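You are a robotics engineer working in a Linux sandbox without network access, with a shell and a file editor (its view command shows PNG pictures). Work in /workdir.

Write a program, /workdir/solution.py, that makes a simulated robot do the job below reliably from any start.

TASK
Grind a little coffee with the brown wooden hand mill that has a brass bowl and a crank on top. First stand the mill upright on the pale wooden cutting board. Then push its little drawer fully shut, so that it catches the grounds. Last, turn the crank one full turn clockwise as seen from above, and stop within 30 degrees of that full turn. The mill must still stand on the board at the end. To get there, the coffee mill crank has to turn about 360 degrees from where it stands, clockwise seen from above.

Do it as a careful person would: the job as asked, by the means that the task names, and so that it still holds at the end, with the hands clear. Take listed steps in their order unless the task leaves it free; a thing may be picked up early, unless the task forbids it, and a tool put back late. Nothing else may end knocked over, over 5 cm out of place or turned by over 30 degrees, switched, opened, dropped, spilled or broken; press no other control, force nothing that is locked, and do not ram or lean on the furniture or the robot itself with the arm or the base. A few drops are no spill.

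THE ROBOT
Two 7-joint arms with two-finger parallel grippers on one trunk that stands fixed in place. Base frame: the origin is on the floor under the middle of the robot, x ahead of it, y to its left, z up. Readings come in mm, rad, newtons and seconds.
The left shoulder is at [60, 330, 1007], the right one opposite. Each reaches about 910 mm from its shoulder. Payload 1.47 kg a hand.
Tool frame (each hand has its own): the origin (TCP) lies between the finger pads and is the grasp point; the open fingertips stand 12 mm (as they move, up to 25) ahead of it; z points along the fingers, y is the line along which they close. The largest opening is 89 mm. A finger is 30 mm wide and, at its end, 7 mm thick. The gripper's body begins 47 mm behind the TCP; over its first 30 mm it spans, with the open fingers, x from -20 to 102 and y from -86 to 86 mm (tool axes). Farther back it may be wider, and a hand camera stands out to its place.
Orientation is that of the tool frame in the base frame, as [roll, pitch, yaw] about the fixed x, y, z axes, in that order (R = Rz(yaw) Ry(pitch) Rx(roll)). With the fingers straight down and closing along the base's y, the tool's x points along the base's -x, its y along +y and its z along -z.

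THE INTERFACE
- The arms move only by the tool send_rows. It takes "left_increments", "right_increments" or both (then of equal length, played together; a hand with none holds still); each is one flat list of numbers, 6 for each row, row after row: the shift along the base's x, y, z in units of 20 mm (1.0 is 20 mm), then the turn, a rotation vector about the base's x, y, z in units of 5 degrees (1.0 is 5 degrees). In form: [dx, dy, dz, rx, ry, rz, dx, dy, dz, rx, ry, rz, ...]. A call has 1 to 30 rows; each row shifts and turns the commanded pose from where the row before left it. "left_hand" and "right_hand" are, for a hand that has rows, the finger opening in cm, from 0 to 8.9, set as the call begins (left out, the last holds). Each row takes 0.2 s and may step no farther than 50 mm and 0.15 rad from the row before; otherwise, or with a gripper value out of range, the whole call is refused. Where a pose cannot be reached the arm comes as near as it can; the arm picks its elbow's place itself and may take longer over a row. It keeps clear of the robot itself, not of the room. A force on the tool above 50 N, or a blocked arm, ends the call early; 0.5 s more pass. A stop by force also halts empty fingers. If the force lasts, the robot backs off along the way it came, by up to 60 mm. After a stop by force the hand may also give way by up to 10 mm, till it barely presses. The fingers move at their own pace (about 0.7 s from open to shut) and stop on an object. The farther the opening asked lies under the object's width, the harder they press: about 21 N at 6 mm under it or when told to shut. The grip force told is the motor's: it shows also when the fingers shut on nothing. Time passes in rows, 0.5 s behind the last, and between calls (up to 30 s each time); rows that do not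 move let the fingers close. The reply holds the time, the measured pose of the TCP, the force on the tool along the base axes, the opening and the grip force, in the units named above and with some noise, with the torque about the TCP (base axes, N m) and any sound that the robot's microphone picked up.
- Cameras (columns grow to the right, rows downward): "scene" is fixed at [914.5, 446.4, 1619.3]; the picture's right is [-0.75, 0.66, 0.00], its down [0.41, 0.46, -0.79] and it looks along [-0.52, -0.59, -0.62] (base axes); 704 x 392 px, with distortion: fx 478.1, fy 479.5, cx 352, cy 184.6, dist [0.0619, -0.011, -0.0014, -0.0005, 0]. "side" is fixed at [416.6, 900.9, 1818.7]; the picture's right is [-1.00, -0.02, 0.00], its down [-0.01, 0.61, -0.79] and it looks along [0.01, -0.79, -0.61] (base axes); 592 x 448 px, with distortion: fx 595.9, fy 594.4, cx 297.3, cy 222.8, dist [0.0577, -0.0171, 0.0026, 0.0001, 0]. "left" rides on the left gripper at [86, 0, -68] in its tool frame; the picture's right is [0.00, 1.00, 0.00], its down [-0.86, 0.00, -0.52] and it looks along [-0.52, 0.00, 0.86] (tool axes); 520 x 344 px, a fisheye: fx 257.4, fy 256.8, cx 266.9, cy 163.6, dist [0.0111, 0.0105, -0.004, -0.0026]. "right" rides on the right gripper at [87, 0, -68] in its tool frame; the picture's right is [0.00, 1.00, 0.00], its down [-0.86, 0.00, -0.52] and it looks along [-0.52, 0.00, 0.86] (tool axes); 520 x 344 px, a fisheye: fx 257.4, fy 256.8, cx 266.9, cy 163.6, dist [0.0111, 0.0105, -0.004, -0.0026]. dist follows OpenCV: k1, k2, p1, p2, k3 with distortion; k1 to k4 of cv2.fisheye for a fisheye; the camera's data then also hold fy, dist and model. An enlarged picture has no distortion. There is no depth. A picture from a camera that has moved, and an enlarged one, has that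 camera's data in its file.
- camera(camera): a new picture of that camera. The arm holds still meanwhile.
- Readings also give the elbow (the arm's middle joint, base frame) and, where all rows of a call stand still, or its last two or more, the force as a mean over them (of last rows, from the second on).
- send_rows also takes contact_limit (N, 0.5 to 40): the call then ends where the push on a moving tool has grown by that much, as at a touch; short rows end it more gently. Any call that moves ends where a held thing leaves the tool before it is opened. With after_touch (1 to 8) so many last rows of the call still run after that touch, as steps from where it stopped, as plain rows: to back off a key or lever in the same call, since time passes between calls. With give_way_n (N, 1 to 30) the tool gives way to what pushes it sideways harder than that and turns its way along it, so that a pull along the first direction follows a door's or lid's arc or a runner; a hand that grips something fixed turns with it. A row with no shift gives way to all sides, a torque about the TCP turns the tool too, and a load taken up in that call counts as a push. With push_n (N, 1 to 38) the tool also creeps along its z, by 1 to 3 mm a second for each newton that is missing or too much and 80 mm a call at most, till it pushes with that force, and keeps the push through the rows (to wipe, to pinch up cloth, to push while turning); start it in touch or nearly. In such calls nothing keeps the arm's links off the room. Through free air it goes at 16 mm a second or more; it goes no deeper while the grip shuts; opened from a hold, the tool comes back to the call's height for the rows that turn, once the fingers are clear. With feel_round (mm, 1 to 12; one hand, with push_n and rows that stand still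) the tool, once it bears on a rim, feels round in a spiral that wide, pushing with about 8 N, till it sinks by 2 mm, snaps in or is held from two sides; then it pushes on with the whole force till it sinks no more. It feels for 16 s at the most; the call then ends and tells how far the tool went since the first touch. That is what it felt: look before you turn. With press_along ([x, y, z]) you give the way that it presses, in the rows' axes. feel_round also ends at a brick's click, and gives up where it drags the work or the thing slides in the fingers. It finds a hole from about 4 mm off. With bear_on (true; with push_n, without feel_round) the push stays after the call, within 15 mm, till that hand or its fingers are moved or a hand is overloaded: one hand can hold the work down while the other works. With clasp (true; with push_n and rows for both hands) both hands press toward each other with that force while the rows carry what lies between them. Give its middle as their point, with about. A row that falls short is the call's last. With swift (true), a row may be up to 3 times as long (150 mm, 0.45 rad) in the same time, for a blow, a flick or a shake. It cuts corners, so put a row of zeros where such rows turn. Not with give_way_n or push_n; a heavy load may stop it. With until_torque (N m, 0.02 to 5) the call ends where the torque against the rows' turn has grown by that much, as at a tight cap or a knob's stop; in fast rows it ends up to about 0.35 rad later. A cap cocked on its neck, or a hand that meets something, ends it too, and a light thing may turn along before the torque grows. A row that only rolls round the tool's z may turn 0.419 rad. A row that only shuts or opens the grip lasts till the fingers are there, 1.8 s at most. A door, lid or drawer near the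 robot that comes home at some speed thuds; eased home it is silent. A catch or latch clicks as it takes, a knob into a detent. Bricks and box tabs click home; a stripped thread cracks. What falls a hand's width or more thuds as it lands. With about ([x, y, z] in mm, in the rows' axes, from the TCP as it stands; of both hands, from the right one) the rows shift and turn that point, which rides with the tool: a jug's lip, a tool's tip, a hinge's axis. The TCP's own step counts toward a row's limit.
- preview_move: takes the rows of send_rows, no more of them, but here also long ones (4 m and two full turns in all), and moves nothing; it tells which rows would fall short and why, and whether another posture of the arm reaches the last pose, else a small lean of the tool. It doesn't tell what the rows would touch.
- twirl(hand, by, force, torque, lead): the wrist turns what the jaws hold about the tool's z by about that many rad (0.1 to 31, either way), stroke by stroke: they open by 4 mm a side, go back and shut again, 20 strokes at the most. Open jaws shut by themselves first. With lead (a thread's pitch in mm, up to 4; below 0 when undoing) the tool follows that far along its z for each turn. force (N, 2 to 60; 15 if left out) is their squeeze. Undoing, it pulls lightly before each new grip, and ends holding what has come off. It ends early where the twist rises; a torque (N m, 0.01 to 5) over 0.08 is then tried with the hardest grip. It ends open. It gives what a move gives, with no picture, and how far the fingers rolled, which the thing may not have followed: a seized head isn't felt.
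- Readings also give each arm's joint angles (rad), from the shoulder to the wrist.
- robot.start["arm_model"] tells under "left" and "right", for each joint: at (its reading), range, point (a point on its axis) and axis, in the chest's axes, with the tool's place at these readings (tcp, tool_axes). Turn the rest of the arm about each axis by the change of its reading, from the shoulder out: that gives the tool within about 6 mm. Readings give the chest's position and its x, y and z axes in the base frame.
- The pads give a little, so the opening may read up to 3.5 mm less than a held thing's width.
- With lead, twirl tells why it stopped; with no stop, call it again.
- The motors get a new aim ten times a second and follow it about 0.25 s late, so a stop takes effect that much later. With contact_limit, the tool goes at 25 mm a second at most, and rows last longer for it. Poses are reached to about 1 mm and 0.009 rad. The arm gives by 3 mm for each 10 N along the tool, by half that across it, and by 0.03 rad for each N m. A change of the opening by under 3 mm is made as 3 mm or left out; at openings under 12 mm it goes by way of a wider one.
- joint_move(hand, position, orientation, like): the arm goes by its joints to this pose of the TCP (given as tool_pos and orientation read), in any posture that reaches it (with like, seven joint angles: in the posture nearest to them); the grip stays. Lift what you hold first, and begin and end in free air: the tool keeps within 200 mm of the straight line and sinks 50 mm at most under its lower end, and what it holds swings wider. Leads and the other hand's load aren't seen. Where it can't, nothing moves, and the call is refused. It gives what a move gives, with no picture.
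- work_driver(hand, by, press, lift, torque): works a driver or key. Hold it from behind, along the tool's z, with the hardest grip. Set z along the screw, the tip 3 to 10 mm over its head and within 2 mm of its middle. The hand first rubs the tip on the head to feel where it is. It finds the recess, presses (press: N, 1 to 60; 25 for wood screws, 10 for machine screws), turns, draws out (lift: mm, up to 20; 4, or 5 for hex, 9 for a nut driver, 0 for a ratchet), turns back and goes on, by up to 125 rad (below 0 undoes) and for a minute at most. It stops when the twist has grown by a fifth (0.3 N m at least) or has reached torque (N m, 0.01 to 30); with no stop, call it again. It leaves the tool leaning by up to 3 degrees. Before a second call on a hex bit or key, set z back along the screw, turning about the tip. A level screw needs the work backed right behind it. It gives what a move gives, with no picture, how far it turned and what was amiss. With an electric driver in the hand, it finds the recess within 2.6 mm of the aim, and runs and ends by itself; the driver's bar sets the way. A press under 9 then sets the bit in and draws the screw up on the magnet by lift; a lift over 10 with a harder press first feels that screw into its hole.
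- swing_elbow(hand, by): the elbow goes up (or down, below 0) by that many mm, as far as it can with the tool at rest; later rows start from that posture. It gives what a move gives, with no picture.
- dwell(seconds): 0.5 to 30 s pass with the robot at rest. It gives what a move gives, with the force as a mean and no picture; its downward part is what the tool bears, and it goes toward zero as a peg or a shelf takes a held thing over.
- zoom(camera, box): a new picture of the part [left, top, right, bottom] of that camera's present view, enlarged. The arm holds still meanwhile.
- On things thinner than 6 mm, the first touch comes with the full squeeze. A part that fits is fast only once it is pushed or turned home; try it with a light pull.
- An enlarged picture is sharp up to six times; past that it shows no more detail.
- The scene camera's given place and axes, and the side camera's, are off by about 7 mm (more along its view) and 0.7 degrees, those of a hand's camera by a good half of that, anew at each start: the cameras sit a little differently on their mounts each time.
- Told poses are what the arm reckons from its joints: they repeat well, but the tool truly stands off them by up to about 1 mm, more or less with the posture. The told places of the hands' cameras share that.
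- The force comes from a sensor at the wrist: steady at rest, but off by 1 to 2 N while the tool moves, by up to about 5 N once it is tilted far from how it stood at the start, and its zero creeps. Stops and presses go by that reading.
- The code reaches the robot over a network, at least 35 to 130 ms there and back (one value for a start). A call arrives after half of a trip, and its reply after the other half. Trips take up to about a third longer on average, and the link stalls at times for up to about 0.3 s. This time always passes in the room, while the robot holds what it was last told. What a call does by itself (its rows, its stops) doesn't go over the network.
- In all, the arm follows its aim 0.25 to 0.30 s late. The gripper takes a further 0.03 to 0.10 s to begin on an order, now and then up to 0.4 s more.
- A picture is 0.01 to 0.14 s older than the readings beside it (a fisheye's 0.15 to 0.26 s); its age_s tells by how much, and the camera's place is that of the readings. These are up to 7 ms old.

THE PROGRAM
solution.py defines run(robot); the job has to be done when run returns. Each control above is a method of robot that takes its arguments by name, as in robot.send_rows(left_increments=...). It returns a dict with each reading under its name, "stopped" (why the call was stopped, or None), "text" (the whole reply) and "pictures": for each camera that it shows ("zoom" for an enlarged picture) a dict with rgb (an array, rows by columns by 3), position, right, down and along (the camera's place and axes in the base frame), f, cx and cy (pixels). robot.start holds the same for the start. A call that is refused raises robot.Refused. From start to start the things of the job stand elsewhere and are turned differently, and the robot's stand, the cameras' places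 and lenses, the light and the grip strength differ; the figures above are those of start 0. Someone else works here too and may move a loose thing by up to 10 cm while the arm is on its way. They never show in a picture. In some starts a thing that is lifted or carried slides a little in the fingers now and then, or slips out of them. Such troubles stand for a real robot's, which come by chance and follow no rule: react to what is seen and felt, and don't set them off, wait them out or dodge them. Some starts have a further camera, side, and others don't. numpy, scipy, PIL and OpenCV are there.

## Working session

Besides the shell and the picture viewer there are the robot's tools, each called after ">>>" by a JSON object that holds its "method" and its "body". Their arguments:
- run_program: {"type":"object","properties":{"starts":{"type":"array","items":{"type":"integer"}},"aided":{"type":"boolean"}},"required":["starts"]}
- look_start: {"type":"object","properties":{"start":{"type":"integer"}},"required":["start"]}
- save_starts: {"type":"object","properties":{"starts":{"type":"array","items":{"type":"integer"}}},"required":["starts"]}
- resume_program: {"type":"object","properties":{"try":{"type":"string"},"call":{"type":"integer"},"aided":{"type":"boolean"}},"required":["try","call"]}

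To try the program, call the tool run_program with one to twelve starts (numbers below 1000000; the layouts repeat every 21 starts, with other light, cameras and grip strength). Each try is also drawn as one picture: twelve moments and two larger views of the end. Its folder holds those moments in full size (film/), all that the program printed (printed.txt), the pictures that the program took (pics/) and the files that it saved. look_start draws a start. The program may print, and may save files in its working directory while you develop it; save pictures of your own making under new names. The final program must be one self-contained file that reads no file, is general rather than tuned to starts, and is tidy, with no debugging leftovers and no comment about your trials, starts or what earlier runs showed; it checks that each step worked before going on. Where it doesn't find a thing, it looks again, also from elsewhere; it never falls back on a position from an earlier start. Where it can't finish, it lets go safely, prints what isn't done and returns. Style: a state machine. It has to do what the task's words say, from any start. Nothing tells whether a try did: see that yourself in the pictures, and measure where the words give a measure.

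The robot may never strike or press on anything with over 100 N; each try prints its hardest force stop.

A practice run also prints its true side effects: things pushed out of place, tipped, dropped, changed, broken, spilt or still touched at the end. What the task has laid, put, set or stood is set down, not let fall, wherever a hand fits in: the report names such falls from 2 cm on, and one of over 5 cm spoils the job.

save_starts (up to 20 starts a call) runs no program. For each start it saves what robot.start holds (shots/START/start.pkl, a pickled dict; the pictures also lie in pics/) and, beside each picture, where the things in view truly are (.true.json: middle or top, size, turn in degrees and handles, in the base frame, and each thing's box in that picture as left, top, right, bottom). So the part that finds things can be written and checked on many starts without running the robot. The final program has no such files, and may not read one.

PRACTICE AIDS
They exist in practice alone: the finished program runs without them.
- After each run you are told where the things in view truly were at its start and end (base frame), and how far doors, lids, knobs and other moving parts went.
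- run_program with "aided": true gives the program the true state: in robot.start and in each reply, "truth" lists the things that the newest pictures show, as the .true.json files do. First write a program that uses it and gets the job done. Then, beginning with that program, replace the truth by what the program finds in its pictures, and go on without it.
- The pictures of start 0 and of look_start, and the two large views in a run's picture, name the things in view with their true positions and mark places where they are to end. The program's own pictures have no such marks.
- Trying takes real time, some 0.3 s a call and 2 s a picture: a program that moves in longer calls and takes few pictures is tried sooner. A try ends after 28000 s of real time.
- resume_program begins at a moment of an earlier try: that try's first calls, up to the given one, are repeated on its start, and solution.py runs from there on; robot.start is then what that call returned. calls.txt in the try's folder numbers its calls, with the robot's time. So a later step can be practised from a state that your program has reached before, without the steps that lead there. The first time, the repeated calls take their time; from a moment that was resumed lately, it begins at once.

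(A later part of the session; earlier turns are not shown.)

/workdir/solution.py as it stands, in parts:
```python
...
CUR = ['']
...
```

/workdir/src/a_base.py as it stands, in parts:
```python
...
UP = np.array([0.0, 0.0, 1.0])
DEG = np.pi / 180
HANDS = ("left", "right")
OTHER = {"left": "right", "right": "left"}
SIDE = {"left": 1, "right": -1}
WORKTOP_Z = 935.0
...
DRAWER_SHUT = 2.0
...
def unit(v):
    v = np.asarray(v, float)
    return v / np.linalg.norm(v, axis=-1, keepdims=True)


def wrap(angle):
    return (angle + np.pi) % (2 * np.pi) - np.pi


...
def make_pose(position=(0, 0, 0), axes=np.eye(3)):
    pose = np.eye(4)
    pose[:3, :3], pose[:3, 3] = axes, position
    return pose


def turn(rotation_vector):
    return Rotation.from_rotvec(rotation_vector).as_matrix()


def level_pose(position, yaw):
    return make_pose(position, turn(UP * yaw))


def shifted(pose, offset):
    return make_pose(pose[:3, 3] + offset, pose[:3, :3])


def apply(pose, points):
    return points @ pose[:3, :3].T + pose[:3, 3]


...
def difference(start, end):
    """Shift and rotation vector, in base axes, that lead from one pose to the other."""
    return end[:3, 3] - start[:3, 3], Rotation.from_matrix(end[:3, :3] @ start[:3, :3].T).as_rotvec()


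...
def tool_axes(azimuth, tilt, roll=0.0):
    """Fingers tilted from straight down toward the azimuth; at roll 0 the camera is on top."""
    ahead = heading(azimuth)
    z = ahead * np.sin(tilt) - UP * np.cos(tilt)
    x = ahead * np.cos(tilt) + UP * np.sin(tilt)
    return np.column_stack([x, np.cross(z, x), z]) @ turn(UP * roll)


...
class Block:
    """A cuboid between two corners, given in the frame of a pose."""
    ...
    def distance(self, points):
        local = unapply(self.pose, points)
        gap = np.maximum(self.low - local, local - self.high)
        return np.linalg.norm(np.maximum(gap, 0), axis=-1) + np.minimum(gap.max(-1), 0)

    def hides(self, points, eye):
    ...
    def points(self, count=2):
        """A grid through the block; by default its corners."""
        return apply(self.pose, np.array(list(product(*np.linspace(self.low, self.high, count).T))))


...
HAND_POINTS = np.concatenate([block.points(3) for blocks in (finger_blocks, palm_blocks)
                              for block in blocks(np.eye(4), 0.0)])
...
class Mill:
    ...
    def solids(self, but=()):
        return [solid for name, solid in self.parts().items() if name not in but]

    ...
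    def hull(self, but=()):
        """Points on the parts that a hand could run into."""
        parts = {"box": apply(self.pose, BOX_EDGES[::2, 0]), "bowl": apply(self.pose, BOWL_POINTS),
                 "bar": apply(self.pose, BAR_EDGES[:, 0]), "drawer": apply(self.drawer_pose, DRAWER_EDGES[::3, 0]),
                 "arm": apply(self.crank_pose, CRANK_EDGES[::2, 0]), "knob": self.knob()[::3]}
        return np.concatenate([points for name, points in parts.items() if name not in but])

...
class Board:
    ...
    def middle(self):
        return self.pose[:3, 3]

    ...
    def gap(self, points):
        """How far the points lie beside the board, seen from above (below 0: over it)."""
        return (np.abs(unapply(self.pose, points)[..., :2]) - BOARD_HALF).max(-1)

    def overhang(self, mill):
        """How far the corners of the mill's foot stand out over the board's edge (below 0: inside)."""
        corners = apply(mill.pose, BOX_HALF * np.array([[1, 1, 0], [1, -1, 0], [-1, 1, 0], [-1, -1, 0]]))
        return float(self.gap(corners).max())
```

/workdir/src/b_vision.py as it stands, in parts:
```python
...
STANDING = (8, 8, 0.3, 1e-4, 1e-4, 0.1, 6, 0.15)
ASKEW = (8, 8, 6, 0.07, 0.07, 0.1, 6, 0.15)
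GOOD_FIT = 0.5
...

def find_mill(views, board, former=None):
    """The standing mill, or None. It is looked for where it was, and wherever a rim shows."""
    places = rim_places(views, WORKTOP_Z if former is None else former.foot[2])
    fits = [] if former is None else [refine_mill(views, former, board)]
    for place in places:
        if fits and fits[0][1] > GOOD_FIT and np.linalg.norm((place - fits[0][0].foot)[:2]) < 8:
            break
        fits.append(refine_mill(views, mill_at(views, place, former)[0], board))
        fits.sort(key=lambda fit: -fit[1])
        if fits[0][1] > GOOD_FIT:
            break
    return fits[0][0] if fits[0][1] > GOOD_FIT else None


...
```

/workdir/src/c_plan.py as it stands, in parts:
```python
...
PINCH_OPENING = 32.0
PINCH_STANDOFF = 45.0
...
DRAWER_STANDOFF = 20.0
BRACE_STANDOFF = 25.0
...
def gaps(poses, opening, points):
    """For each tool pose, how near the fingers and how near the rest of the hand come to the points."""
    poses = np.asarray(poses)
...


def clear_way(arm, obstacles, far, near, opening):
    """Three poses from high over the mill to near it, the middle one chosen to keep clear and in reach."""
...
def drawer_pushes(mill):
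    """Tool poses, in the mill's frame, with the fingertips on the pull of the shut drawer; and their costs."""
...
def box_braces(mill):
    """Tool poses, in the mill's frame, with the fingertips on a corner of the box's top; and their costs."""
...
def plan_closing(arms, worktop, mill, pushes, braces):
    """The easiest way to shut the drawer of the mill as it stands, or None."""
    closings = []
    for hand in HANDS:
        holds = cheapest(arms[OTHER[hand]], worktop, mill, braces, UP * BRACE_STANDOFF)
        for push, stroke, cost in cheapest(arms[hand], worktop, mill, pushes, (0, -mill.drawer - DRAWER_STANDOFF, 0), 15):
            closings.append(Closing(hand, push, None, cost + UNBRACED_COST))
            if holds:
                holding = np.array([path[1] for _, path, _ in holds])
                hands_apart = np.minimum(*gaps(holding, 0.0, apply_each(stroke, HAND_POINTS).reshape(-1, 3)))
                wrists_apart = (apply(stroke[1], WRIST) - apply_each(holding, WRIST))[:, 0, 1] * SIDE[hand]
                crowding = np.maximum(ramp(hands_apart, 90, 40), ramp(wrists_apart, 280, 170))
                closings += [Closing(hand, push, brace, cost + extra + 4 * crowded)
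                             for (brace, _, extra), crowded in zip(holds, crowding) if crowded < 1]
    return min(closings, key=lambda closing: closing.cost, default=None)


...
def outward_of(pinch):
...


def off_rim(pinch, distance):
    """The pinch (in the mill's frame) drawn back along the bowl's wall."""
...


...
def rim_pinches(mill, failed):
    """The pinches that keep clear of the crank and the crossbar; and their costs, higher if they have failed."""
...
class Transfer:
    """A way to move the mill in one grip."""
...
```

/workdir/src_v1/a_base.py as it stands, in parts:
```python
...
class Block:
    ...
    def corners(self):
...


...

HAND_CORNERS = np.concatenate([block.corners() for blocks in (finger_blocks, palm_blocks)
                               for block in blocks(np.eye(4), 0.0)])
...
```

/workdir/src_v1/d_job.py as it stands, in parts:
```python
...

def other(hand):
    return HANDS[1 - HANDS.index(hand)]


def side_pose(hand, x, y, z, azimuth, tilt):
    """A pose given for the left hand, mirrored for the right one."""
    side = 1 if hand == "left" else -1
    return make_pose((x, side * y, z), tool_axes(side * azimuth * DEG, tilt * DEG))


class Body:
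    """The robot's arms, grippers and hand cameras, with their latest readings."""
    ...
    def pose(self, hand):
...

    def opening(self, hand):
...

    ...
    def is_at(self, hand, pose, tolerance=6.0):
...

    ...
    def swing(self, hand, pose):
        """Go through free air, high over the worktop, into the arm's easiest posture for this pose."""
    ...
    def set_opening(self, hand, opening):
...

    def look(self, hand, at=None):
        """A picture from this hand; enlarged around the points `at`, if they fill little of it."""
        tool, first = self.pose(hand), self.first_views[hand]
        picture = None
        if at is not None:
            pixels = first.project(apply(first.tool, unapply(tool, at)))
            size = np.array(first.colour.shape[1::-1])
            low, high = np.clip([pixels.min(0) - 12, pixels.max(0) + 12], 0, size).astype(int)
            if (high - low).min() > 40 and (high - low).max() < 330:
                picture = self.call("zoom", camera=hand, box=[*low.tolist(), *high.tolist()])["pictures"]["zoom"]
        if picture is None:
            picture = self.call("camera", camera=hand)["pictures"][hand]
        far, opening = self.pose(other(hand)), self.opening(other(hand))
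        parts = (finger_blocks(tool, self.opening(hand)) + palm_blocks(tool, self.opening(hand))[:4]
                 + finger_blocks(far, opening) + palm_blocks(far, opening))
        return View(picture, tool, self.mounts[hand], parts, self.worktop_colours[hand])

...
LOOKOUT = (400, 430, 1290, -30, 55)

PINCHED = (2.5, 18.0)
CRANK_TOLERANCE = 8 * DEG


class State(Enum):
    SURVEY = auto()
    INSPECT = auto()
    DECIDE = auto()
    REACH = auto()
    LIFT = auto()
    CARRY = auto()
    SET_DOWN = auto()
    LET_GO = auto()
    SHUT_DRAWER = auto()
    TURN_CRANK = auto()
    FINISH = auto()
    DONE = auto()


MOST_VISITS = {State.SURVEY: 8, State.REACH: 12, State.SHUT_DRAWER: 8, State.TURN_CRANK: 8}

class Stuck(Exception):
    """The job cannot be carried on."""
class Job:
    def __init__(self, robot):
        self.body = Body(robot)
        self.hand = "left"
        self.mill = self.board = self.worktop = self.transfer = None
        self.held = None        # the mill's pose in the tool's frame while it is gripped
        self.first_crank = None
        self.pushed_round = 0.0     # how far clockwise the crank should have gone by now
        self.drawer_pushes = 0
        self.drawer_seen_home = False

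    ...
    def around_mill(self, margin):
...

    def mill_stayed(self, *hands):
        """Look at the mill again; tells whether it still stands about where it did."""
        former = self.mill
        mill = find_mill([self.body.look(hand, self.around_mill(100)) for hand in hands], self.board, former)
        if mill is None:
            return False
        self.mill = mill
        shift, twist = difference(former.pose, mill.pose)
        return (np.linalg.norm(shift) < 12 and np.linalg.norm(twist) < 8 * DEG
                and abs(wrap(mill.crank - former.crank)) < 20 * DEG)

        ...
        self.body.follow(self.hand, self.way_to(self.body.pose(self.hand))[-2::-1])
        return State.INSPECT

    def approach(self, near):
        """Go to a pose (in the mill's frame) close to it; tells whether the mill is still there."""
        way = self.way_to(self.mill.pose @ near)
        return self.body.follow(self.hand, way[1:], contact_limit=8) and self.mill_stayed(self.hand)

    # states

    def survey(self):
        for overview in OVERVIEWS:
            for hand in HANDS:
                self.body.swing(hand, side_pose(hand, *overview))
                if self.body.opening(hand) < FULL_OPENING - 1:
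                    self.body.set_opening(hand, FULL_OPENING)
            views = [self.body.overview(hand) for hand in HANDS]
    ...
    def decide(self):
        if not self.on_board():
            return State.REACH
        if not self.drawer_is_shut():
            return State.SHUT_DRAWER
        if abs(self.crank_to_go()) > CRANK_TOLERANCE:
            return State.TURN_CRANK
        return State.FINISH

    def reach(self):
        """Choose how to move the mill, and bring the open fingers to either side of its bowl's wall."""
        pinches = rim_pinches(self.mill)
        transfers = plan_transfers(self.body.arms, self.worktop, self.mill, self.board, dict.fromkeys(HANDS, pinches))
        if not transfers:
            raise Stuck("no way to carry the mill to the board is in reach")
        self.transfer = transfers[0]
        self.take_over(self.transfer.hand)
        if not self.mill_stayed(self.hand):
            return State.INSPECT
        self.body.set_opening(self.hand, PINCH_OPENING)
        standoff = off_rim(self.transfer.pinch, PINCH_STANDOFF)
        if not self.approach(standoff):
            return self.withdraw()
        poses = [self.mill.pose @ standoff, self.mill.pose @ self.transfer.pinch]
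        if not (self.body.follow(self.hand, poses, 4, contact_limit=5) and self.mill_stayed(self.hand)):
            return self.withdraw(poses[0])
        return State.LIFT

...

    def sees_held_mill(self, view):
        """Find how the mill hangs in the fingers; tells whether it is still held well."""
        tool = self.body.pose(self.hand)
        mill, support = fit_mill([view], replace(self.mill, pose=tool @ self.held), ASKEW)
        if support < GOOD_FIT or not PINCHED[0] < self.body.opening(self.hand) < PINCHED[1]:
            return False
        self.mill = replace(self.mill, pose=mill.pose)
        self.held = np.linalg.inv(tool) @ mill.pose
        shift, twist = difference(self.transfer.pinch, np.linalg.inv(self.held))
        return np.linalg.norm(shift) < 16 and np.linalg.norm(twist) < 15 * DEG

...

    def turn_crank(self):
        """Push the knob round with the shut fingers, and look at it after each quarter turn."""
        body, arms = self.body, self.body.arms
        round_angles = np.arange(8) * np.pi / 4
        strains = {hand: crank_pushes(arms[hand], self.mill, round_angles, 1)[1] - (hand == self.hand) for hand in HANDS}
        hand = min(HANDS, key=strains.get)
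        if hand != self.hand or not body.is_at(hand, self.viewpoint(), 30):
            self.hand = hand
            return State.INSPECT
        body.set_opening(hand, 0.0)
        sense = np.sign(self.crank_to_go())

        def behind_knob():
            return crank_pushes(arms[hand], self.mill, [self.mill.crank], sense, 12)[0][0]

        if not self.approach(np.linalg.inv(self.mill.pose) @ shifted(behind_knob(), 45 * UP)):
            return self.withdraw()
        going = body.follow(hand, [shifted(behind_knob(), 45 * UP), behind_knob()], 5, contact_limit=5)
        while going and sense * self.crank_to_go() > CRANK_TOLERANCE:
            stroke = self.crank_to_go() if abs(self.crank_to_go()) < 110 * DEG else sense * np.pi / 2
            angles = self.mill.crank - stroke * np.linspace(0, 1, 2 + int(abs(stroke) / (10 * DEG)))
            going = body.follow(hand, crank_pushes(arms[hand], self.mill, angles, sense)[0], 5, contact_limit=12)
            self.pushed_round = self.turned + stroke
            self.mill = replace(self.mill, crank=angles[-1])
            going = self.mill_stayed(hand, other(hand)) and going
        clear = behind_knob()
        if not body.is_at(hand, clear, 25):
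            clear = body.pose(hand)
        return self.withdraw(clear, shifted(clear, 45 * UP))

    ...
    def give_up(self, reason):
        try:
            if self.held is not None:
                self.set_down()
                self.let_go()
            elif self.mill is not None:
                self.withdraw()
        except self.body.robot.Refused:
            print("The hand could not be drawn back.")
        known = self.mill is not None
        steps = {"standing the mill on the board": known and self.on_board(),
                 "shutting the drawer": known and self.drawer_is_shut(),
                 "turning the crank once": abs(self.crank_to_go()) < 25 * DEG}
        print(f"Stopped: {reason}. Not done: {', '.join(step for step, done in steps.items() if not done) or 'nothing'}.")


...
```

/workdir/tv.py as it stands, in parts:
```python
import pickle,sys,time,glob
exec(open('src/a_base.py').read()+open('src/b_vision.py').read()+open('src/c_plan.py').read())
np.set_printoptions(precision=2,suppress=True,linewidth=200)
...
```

```bash
cd /workdir && python - <<'E'
p='src/a_base.py'; s=open(p).read()
s=s.replace('''        gap = np.maximum(self.low - local, local - self.high)
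        return np.linalg.norm(np.maximum(gap, 0), axis=-1) + np.minimum(gap.max(-1), 0)
''','''        gaps = np.moveaxis(np.maximum(self.low - local, local - self.high), -1, 0).copy()
        return np.sqrt(np.sum(np.maximum(gaps, 0) ** 2, axis=0)) + np.minimum(gaps.max(0), 0)
''')
open(p,'w').write(s)

p='src/b_vision.py'; s=open(p).read()
s=s.replace('''def find_mill(views, board, former=None):''','''def confirm_mill(views, mill):
    """The mill, fitted anew, if the pictures show it about where it is thought to be; else None."""
    mill, support = fit_mill(views, mill, STANDING)
    return mill if support > GOOD_FIT else None


def find_mill(views, board, former=None):''')
open(p,'w').write(s)

p='src/d_job.py'; s=open(p).read()
s=s.replace('''def other(hand):
    return HANDS[1 - HANDS.index(hand)]


''','')
s=s.replace('''    side = 1 if hand == "left" else -1
    return make_pose((x, side * y, z), tool_axes(side * azimuth * DEG, tilt * DEG))''','''    return make_pose((x, SIDE[hand] * y, z), tool_axes(SIDE[hand] * azimuth * DEG, tilt * DEG))''')
s=s.replace('other(hand)','OTHER[hand]').replace('.corners()','.points()')
s=s.replace('''    def look(self, hand, at=None):''','''    def bear_down(self, hand, force):
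        self.call("send_rows", **{hand + "_increments": [0.0] * 48}, push_n=force, press_along=[0, 0, -1], bear_on=True)

    def look(self, hand, at=None):''')
s=s.replace('''    SHUT_DRAWER = auto()
''','''    BRACE = auto()
    SHUT_DRAWER = auto()
    UNBRACE = auto()
''')
s=s.replace('State.SHUT_DRAWER: 8','State.BRACE: 8')
s=s.replace('''PINCHED = (2.5, 18.0)
''','''PINCHED = (2.5, 18.0)
BRACE_FORCE = 20.0
''')
s=s.replace('''        self.mill = self.board = self.worktop = self.transfer = None
        self.held = None        # the mill's pose in the tool's frame while it is gripped
''','''        self.mill = self.board = self.worktop = self.transfer = self.closing = None
        self.held = None        # the mill's pose in the tool's frame while it is gripped
        self.bracing = None     # the hand that holds the mill down
        self.failed_pinches = []
''')
old=s[s.index("    def mill_stayed(self"):s.index("    # states")]
new='''    def adopt(self, mill):
        """Take this finding of the mill; tells whether it stands about as it was thought to."""
        if mill is None:
            return False
        former, self.mill = self.mill, mill
        shift, twist = difference(former.pose, mill.pose)
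        return (np.linalg.norm(shift) < 12 and np.linalg.norm(twist) < 8 * DEG
                and abs(wrap(mill.crank - former.crank)) < 20 * DEG)

    def look_at_mill(self, *hands):
        return [self.body.look(hand, self.around_mill(100)) for hand in hands]

    def mill_stayed(self):
        return self.adopt(confirm_mill(self.look_at_mill(self.hand), self.mill))

    # moving about the mill

    def viewpoint(self):
        """Where the working hand begins and ends each task."""
        if self.bracing == OTHER[self.hand]:
            return side_pose(self.hand, *LOOKOUT)
        return self.body.arms[self.hand].viewpoint(self.mill.foot)

    def take_over(self, hand):
        """Bring this hand over the mill, and the other out of its way."""
        self.hand = hand
        self.body.swing(OTHER[hand], side_pose(OTHER[hand], *LOOKOUT))
        self.body.swing(hand, self.viewpoint())

    def way_to(self, near):
        """Poses from the viewpoint to one near the mill that keep clear of the mill and the other hand."""
        obstacles = np.concatenate([self.mill.hull(), apply(self.body.pose(OTHER[self.hand]), HAND_POINTS)])
        return clear_way(self.body.arms[self.hand], obstacles, self.viewpoint(), near, self.body.opening(self.hand))

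    def withdraw(self, *first):
        """Back to the viewpoint, by way of these poses."""
        if first:
            self.body.follow(self.hand, first, 10)
        self.body.follow(self.hand, self.way_to(self.body.pose(self.hand))[-2::-1])
        return State.INSPECT

    def approach(self, near):
        """Go to a pose (in the mill's frame) close to it; tells whether the mill is still there."""
        way = self.way_to(self.mill.pose @ near)
        return self.body.follow(self.hand, way[1:], contact_limit=8) and self.mill_stayed()

'''
s=s.replace(old,new)
s=s.replace('''            return State.SHUT_DRAWER
        if abs(self.crank''','''            return State.BRACE
        if abs(self.crank''')
old=s[s.index("        pinches = rim_pinches(self.mill)"):s.index("    def sees_held_mill")]
new='''        pinches = rim_pinches(self.mill, self.failed_pinches)
        self.transfer = plan_transfer(self.body.arms, self.worktop, self.mill, self.board,
                                      dict.fromkeys(HANDS, pinches), pinches)
        if self.transfer is None:
            raise Stuck("no way to carry the mill to the board is in reach")
        self.take_over(self.transfer.hand)
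        if not self.mill_stayed():
            return State.INSPECT
        self.body.set_opening(self.hand, PINCH_OPENING)
        standoff = off_rim(self.transfer.pinch, PINCH_STANDOFF)
        if not self.approach(standoff):
            return self.withdraw()
        poses = [self.mill.pose @ standoff, self.mill.pose @ self.transfer.pinch]
        if not (self.body.follow(self.hand, poses, 4, contact_limit=5) and self.mill_stayed()):
            return self.withdraw(poses[0])
        return State.LIFT

    def is_pinching(self):
        return PINCHED[0] < self.body.opening(self.hand) < PINCHED[1]

    def lift(self):
        body, hand = self.body, self.hand
        body.set_opening(hand, 0.0)
        self.held = np.linalg.inv(body.pose(hand)) @ self.mill.pose
        if not self.is_pinching():
            return self.abandon_grip()
        raised = shifted(self.transfer.route[0], UP * (2 if self.transfer.low else 4))
        body.follow(hand, [shifted(body.pose(hand), UP * (raised[2, 3] - self.mill.foot[2]))], 3)
        return State.CARRY

    def abandon_grip(self):
        self.failed_pinches.append(self.transfer.pinch)
        return State.SET_DOWN

'''
s=s.replace(old,new)
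old=s[s.index("    def sees_held_mill"):s.index("    def turn_crank")]
new='''    def sees_held_mill(self, views):
        """Find how the mill hangs in the fingers; tells whether it is still held well."""
        tool = self.body.pose(self.hand)
        mill = find_held_mill(views, replace(self.mill, pose=tool @ self.held), tool)
        if mill is None:
            return False
        self.mill = replace(self.mill, pose=mill.pose)
        self.held = np.linalg.inv(tool) @ mill.pose
        shift, twist = difference(self.transfer.pinch, np.linalg.inv(self.held))
        return np.linalg.norm(shift) < 16 and np.linalg.norm(twist) < 15 * DEG

    def carry(self):
        """Check the grip and the board, then move the mill one stretch along its route."""
        body, hand = self.body, self.hand
        views = [body.look(hand), body.look(OTHER[hand], Block(self.board.pose, (-170, -190, 0), (170, 190, 0)).points())]
        self.mill = replace(self.mill, pose=body.pose(hand) @ self.held)
        if not (self.is_pinching() and (self.transfer.low or self.sees_held_mill(views[:1]))):
            return self.abandon_grip()
        board = find_board(views, self.mill.solids(), self.board)
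        if board is not None and board is not self.board:
            self.board = board
            grip = {hand: (np.linalg.inv(self.held)[None], np.zeros(1))}
            transfer = plan_transfer(body.arms, self.worktop, self.mill, board, grip, rim_pinches(self.mill, ()))
            if transfer is None:
                return State.SET_DOWN
            self.transfer = replace(transfer, pinch=self.transfer.pinch)
        route = self.transfer.route
        if not len(route):
            return State.SET_DOWN
        lengths = np.cumsum(np.linalg.norm(np.diff(route[:, :3, 3], axis=0), axis=1))
        count = 1 + np.searchsorted(lengths, 130, side="right")
        self.transfer.route = route[count:]
        if body.follow(hand, route[:count] @ np.linalg.inv(self.held), 10):
            return State.CARRY
        return self.abandon_grip()

    def set_down(self):
        """Lower the mill until what is under it takes all its weight."""
        body, hand = self.body, self.hand
        if PINCHED[0] < body.opening(hand):
            if not len(self.transfer.route):
                body.follow(hand, [shifted(self.transfer.goal, 6 * UP) @ np.linalg.inv(self.held)], 3, contact_limit=5)
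            foot = (body.pose(hand) @ self.held)[:3, 3]
            body.follow(hand, [shifted(body.pose(hand), UP * (WORKTOP_Z - 3 - foot[2]))], 1, contact_limit=10)
            self.mill = replace(self.mill, pose=body.pose(hand) @ self.held)
        return State.LET_GO

    def let_go(self):
        self.body.set_opening(self.hand, PINCH_OPENING)
        pinch, self.held = np.linalg.inv(self.held), None
        return self.withdraw(self.body.pose(self.hand) @ np.linalg.inv(pinch) @ off_rim(pinch, PINCH_STANDOFF))

    def brace(self):
        """Choose how to shut the drawer, and hold the mill down with the hand that will not push."""
        body = self.body
        self.closing = plan_closing(body.arms, self.worktop, self.mill, drawer_pushes(self.mill), box_braces(self.mill))
        if self.closing is None:
            return State.REACH
        hand = self.closing.hand if self.closing.brace is None else OTHER[self.closing.hand]
        self.take_over(hand)
        if not self.mill_stayed():
            return State.INSPECT
        if self.closing.brace is None:
            return State.SHUT_DRAWER
        body.set_opening(hand, 0.0)
        standoff = shifted(self.closing.brace, UP * BRACE_STANDOFF)
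        if not self.approach(standoff):
            return self.withdraw()
        above, touch = self.mill.pose @ standoff, self.mill.pose @ self.closing.brace
        body.follow(hand, [above, shifted(touch, -9 * UP)], 2, contact_limit=4)
        if not body.is_at(hand, touch, 7):
            return self.withdraw(above)
        body.bear_down(hand, BRACE_FORCE)
        self.bracing, self.hand = hand, self.closing.hand
        return State.SHUT_DRAWER

    def shut_drawer(self):
        """Push the pull until the drawer meets its stop, then look at it from close by."""
        body, hand, push = self.body, self.hand, self.closing.push
        body.set_opening(hand, 0.0)
        standoff = shifted(push, (0, -self.mill.drawer - DRAWER_STANDOFF, 0))
        if self.approach(standoff):
            self.drawer_pushes += 1
            beyond = 6.0 if self.bracing else 3.0
            nearly, home = shifted(push, (0, -8, 0)), shifted(push, (0, beyond, 0))
            body.follow(hand, [self.mill.pose @ standoff, self.mill.pose @ nearly], 4, contact_limit=20)
            body.follow(hand, [self.mill.pose @ home], 1, contact_limit=7)
            self.mill = replace(self.mill, drawer=0.0)
            body.follow(hand, [self.mill.pose @ shifted(push, (0, -2 * DRAWER_STANDOFF, 0))], 10)
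            self.drawer_seen_home = self.mill_stayed() and self.mill.drawer < DRAWER_SHUT * min(self.drawer_pushes, 2)
        self.withdraw()
        return State.UNBRACE

    def unbrace(self):
        if self.bracing is None:
            return State.INSPECT
        self.hand, self.bracing = self.bracing, None
        return self.withdraw(shifted(self.body.pose(self.hand), UP * BRACE_STANDOFF))

'''
s=s.replace(old,new)
s=s.replace('''            going = self.mill_stayed(hand, OTHER[hand]) and going''','''            going = self.adopt(find_mill(self.look_at_mill(*HANDS), self.board, self.mill)) and going''')
s=s.replace('''            elif self.mill is not None:
                self.withdraw()
''','''            elif self.mill is not None:
                self.withdraw()
                self.unbrace()
''')
open(p,'w').write(s)

p='src/b_vision.py'; s=open(p).read()
s=s.replace('''def find_mill(views, board, former=None):''','''def find_held_mill(views, mill, tool):
    """The mill as it hangs from the fingers, about which it may have tipped; or None."""
    pinch = apply(tool, UP * 10)
    sag = np.cross(UP, unit((mill.foot - pinch) * [1, 1, 0]))
    tips = [make_pose(pinch, turn(sag * angle * DEG)) @ make_pose(-pinch) for angle in (0, 4, 8)]
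    fits = [fit_mill(views, replace(mill, pose=tip @ mill.pose), ASKEW) for tip in tips]
    mill, support = max(fits, key=lambda fit: fit[1])
    return mill if support > GOOD_FIT else None


def find_mill(views, board, former=None):''')
open(p,'w').write(s)
E
cat > dbg.py <<'E'

# ================= debugging (never in the final file)
import pickle, time, warnings
np.set_printoptions(precision=1, suppress=True, linewidth=200)
GUIDED = @GUIDED@
LOG = open('log.txt', 'w'); TRUTH = {}; LOOKS = []; SUMMARY = []; CUR = ['']; LAST = {}
def log(*a): print(*a, file=LOG, flush=True)
def true_mill():
    if 'hand coffee mill' not in TRUTH: return None
    m = TRUTH['hand coffee mill']
    return np.array([*m['centre'][:2], m['foot_top_z'][0], m['yaw'], m.get('tilt') or 0, TRUTH.get('coffee mill drawer', {}).get('now', np.nan), TRUTH.get('coffee mill crank', {}).get('now', np.nan)], float)
def tm():
    t = true_mill(); return Mill(level_pose(t[:3], t[3] * DEG), t[5], -t[6] * DEG)
def mvec(m): return np.array([*m.foot, m.yaw / DEG, m.tilt / DEG, m.drawer, -m.crank / DEG])
def mdiff(m):
    t = true_mill()
    if t is None or m is None: return None
    d = mvec(m) - t; d[[3, 6]] = (d[[3, 6]] + 180) % 360 - 180
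    return d
_call = Body.call
def call(self, control, **a):
    r = _call(self, control, **a); self.n = getattr(self, 'n', 0) + 1
    for t in r.get('truth') or []: TRUTH[t['name']] = t
    if control in ('send_rows', 'joint_move'):
        h = a.get('hand') or ('left' if 'left_increments' in a else 'right')
        log(f'  #{self.n} {control[:5]} {h} n={len(a.get(h + "_increments", [])) // 6} t={r["time"]:.0f} p', np.array(r[h + '_tool_pos']), 'F', np.array(r[h + '_wrist_force']), 'Fo', np.array(r[OTHER[h] + '_wrist_force']), 'w', r[h + '_width'], r[h + '_finger_force'], 'q', np.array(r[h + '_joint angles']), (r['stopped'] or '')[:70], [l for l in r['text'].split('\n') if 'ound' in l or 'short' in l] or '')
    if control == 'dwell': log(f'  #{self.n} dwell', r['left_wrist_force'], r['right_wrist_force'])
    return r
Body.call = call
_look = Body.look
def look(self, hand, at=None):
    v = _look(self, hand, at); v.id = len(LOOKS)
    LOOKS.append(dict(hand=hand, picture=v.picture, tool=v.tool, mount=self.mounts[hand], parts=[(b.pose, b.low, b.high) for b in v.robot_parts], worktop=v.worktop, truth=dict(TRUTH), n=self.n, state=CUR[0], uses=[]))
    return v
Body.look = look
_over = Body.overview
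def overview(self, hand):
    v = _over(self, hand); v.id = len(LOOKS) - 1; LOOKS[-1]['mount'] = self.mounts[hand]; return v
Body.overview = overview
_follow = Body.follow
def follow(self, hand, poses, step=30.0, **o):
    ok = _follow(self, hand, poses, step, **o)
    if not ok: d = difference(self.pose(hand), poses[-1]); log('  follow False, rest', d[0], d[1] / DEG)
    return ok
Body.follow = follow
SUP = []
def pack(x):
    if isinstance(x, Mill): return ('mill', x.pose, x.drawer, x.crank)
    if isinstance(x, Board): return ('board', x.pose)
    return x if isinstance(x, np.ndarray) else None
def use(kind, views, *args): LOOKS[views[-1].id]['uses'].append((kind, [v.id for v in views], [pack(a) for a in args]))
_fm = fit_mill
def fit_mill(*a, **k):
    r = _fm(*a, **k); SUP.append(round(r[1], 2)); return r
def judged(kind, f):
    def g(views, *a):
        SUP.clear(); m = f(views, *a); d = mdiff(m); use(kind, views, *a); t = true_mill()
        log(f' look{len(LOOKS) - 1} {kind}', None if m is None else mvec(m), 'err', d, SUP, '' if m is not None else t)
        tol = [4, 4, 4, 3, 3, 6, 10] if kind != 'held' else [8, 8, 12, 4, 3, 99, 999]
        bad = m is None or (d is not None and (np.abs(d) > tol).any())
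        if bad: SUMMARY.append(f'{"no" if m is None else "err"}{len(LOOKS) - 1}')
        if kind == 'held' and t is not None and t[4] > 2: SUMMARY.append(f'tilt{t[4]:.0f}')
        if GUIDED and bad and t is not None and t[4] < 3: return tm()
        return m
    return g
find_mill, confirm_mill, find_held_mill = judged('find', find_mill), judged('confirm', confirm_mill), judged('held', find_held_mill)
_fb = fit_board
def fit_board(views, board, solids):
    r = _fb(views, board, solids); SUP.append(round(r[1], 2)); return r
_findb = find_board
def find_board(views, solids, former=None):
    SUP.clear(); b = _findb(views, solids, former); t = TRUTH.get('fruit board'); use('board', views, former, LAST['job'].mill)
    e = None if b is None or t is None else np.r_[b.middle[:2] - t['centre'][:2], (b.yaw / DEG - t['yaw'] + 90) % 180 - 90]
    log(f' look{len(LOOKS) - 1} board', None if b is None else (b.middle[:2], round(b.yaw / DEG)), 'err', e, SUP, 'same' if b is former else 'NEW')
    bad = b is None or (e is not None and (np.abs(e) > [5, 5, 3]).any())
    if bad: SUMMARY.append(f'{"noboard" if b is None else "errboard"}{len(LOOKS) - 1}')
    elif former is not None and b is not former: SUMMARY.append('boardmoved')
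    if GUIDED and bad and t is not None:
        b = Board(level_pose((*t['centre'][:2], 944), t['yaw'] * DEG))
        if former is not None and np.linalg.norm(former.middle - b.middle) < 6: return former
    return b
_plan = plan_transfer
def plan_transfer(*a):
    t = _plan(*a)
    if t is not None:
        p = t.pinch; out = outward_of(p)
        log(f" plan {t.hand} cost {t.cost:.1f} bearing {np.arctan2(out[1], out[0]) / DEG % 360:.0f} lean {np.arcsin(p[:3, 2] @ np.cross(UP, out)) / DEG:.0f} {'low' if t.low else 'high'} goal {t.goal[:3, 3].round()} yaw {np.arctan2(t.goal[1, 0], t.goal[0, 0]) / DEG:.0f}")
    return t
def _wrap(name):
    f = getattr(Job, name)
    def g(self):
        CUR[0] = name; log(name.upper(), self.hand, f'turned {self.turned / DEG:.0f}')
        if name not in ('decide', 'inspect', 'let_go', 'carry', 'set_down', 'unbrace', 'finish'): SUMMARY.append(name[:2].upper())
        return f(self)
    setattr(Job, name, g)
for _s in State:
    if _s is not State.DONE: _wrap(_s.name.lower())
def run(robot):
    job = LAST['job'] = Job(robot)
    try: job.run()
    finally:
        pickle.dump(LOOKS, open('looks.pkl', 'wb'))
        print(' '.join(SUMMARY), '| overhang', job.mill and round(job.board.overhang(job.mill), 1))
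E
cat > build.sh <<'E'
#!/bin/bash
# build.sh [final|guided] : concatenates src into solution.py; without "final" the debug hooks are appended
cat src/a_base.py src/b_vision.py src/c_plan.py src/d_job.py > solution.py
G=False; [ "$1" = guided ] && G=True
[ "$1" = final ] || sed "s/@GUIDED@/$G/" dbg.py >> solution.py
python -m py_compile solution.py
E
./build.sh guided
OMP_NUM_THREADS=1 python - <<'E'
from t4 import *
from multiprocessing import Pool
for o in Pool(2).imap(one,[3,4,6,7,10,11,12,19]): print(o)
E
```

```text
3 e557 [708.  94.] -93 B[ 639. -110.] | l c6.9 b210 l0 spin 14 HI -> [ 639. -110.] yaw -79
      push left c4.3 at[  -4. -104.] az-9 t45 r-0 brace at[65. 48.] az96 t65 r0 crank [0.9, 0.0] 5s
4 e506 [620. 249.] -107 B[603. -14.] | l c4.9 b210 l0 spin 1 HI -> [603. -14.] yaw -106
      push left c3.1 at[   5. -100.] az-16 t25 r-45 brace at[60. 51.] az94 t55 r90 crank [0.1, 0.1] 5s
6 e608 [780. 215.] -50 B[710. -33.] | l c9.4 b195 l-10 spin -22 HI -> [710. -33.] yaw -72
      push right c3.5 at[  -5. -100.] az18 t25 r45 brace at[-61.  48.] az-67 t55 r-0 crank [1.3, 0.8] 4s
7 e506 [613. 176.] -87 B[576. -95.] | l c4.2 b195 l0 spin -10 HI -> [576. -95.] yaw -97
      push left c2.4 at[  -5. -102.] az-7 t35 r45 brace at[60. 51.] az103 t55 r90 crank [0.3, 0.0] 5s
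10 e557 [711. 196.] -54 B[ 653. -129.] | l c9.3 b210 l-10 spin -29 HI -> [ 653. -129.] yaw -83
      push right c4.0 at[  -5. -100.] az7 t25 r45 brace at[-61.  44.] az-78 t55 r-90 crank [1.5, 0.1] 4s
11 e506 [613. 212.] -52 B[ 642. -133.] | l c6.9 b150 l10 spin 64 HI -> [ 642. -133.] yaw 12
      push right c2.2 at[  -4. -104.] az82 t45 r-0 brace at[-51.  51.] az-33 t35 r90 crank [1.4, 0.0] 5s
12 e556 [683. 305.] -159 B[679. -65.] | l c19.7 b210 l-30 spin 69 low -> [691. 125.] yaw -90 | l c6.9 b210 l0 spin 16 HI -> [679. -65.] yaw -74
      push right c3.7 at[  -5. -100.] az16 t25 r45 brace at[-61.  48.] az-69 t55 r-0 crank [1.1, 0.3] 11s
19 e506 [615. 141.] -98 B[ 627. -110.] | l c5.1 b195 l0 spin 40 HI -> [ 627. -110.] yaw -58
      push right c3.0 at[  12. -101.] az72 t45 r-0 brace at[-56.  56.] az-103 t55 r-90 crank [0.8, 0.0] 4s
```

>>> {"method": "run_program", "body": {"starts": [1,0], "aided": true}}

```text
start 1: the program ran to its end; ended at 207 s after 72 calls; force stops 0; side effects: none; picture: runs/012_start1/film.png
truly, at the start (base frame, mm): hand coffee mill middle [662.0, 12.0, 1009.0], turned 2.0 degrees; fruit board middle [682.0, -184.0, 939.0], turned 149.0 degrees; coffee mill drawer middle [664.0, -48.0, 964.0], slid to 50.0 (shut 0.0, open 70.0); coffee mill crank middle [727.0, 14.0, 1119.0], turned to -0.0 degrees (shut 0.0, open 360.0)
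truly, at the end (base frame, mm): hand coffee mill middle [680.0, -181.0, 1018.0], turned -35.0 degrees; fruit board middle [682.0, -184.0, 939.0], turned 149.0 degrees; coffee mill drawer middle [674.0, -190.0, 973.0], slid to 0.0 (shut 0.0, open 70.0); coffee mill crank middle [731.0, -222.0, 1128.0], turned to 364.1 degrees (shut 0.0, open 360.0)
truly, parts that move: coffee mill drawer slides from 0 (shut) to 70 (open) mm: 50 at the start, -0 to 50 on the way, 0 at the end; coffee mill crank turns from 0 (shut) to 360 (open) degrees: -0 at the start, -0 to 364.1 on the way, 364.1 at the end; dishcloth drawer slides from 0 (shut) to 377 (open) mm: 0 at the start, 0 to 0 on the way, 0 at the end; pepper roaster switch turns from -8 (shut) to 8 (open) degrees: -8 at the start, -8 to -8 on the way, -8 at the end; egg cooker switch turns from -8 (shut) to 8 (open) degrees: -8 at the start, -8 to -8 on the way, -8 at the end; picnic drawer slides from 0 (shut) to 377 (open) mm: 0 at the start, 0 to 0 on the way, 0 at the end; soda maker sealing collar slides from 0 (shut) to 8 (open) mm: 0.2 at the start, 0.2 to 0.2 on the way, 0.2 at the end
The mill stands on the board with its drawer shut; the crank went 363 degrees.
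SU RE LI BR SH TU TU | overhang 1.9

start 0: the program ran to its end; ended at 293 s after 97 calls; force stops 0; side effects: none; picture: runs/012_start0/film.png
truly, at the start (base frame, mm): hand coffee mill middle [615.0, 68.0, 1009.0], turned -165.0 degrees; fruit board middle [684.0, -175.0, 939.0], turned -13.0 degrees; coffee mill drawer middle [600.0, 126.0, 964.0], slid to 50.0 (shut 0.0, open 70.0); coffee mill crank middle [552.0, 51.0, 1119.0], turned to 0.0 degrees (shut 0.0, open 360.0)
truly, at the end (base frame, mm): hand coffee mill middle [686.0, -170.0, 1018.0], turned -14.0 degrees; fruit board middle [684.0, -175.0, 939.0], turned -13.0 degrees; coffee mill drawer middle [683.0, -180.0, 973.0], slid to 0.0 (shut 0.0, open 70.0); coffee mill crank middle [747.0, -192.0, 1128.0], turned to 365.7 degrees (shut 0.0, open 360.0)
truly, parts that move: coffee mill drawer slides from 0 (shut) to 70 (open) mm: 50 at the start, -0 to 50.1 on the way, 0 at the end; coffee mill crank turns from 0 (shut) to 360 (open) degrees: 0 at the start, -0.5 to 365.7 on the way, 365.7 at the end; pepper roaster switch turns from -8 (shut) to 8 (open) degrees: -8 at the start, -8 to -8 on the way, -8 at the end; dishcloth drawer slides from 0 (shut) to 377 (open) mm: 0 at the start, 0 to 0 on the way, 0 at the end; egg cooker switch turns from -8 (shut) to 8 (open) degrees: -8 at the start, -8 to -8 on the way, -8 at the end; picnic drawer slides from 0 (shut) to 377 (open) mm: 0 at the start, 0 to 0 on the way, 0 at the end; soda maker sealing collar slides from 0 (shut) to 8 (open) mm: 0.2 at the start, 0.2 to 0.2 on the way, 0.2 at the end
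The mill stands on the board with its drawer shut; the crank went 364 degrees.
SU RE LI boardmoved RE LI noboard14 noboard16 boardmoved noboard20 BR SH boardmoved TU TU | overhang -1.2
```

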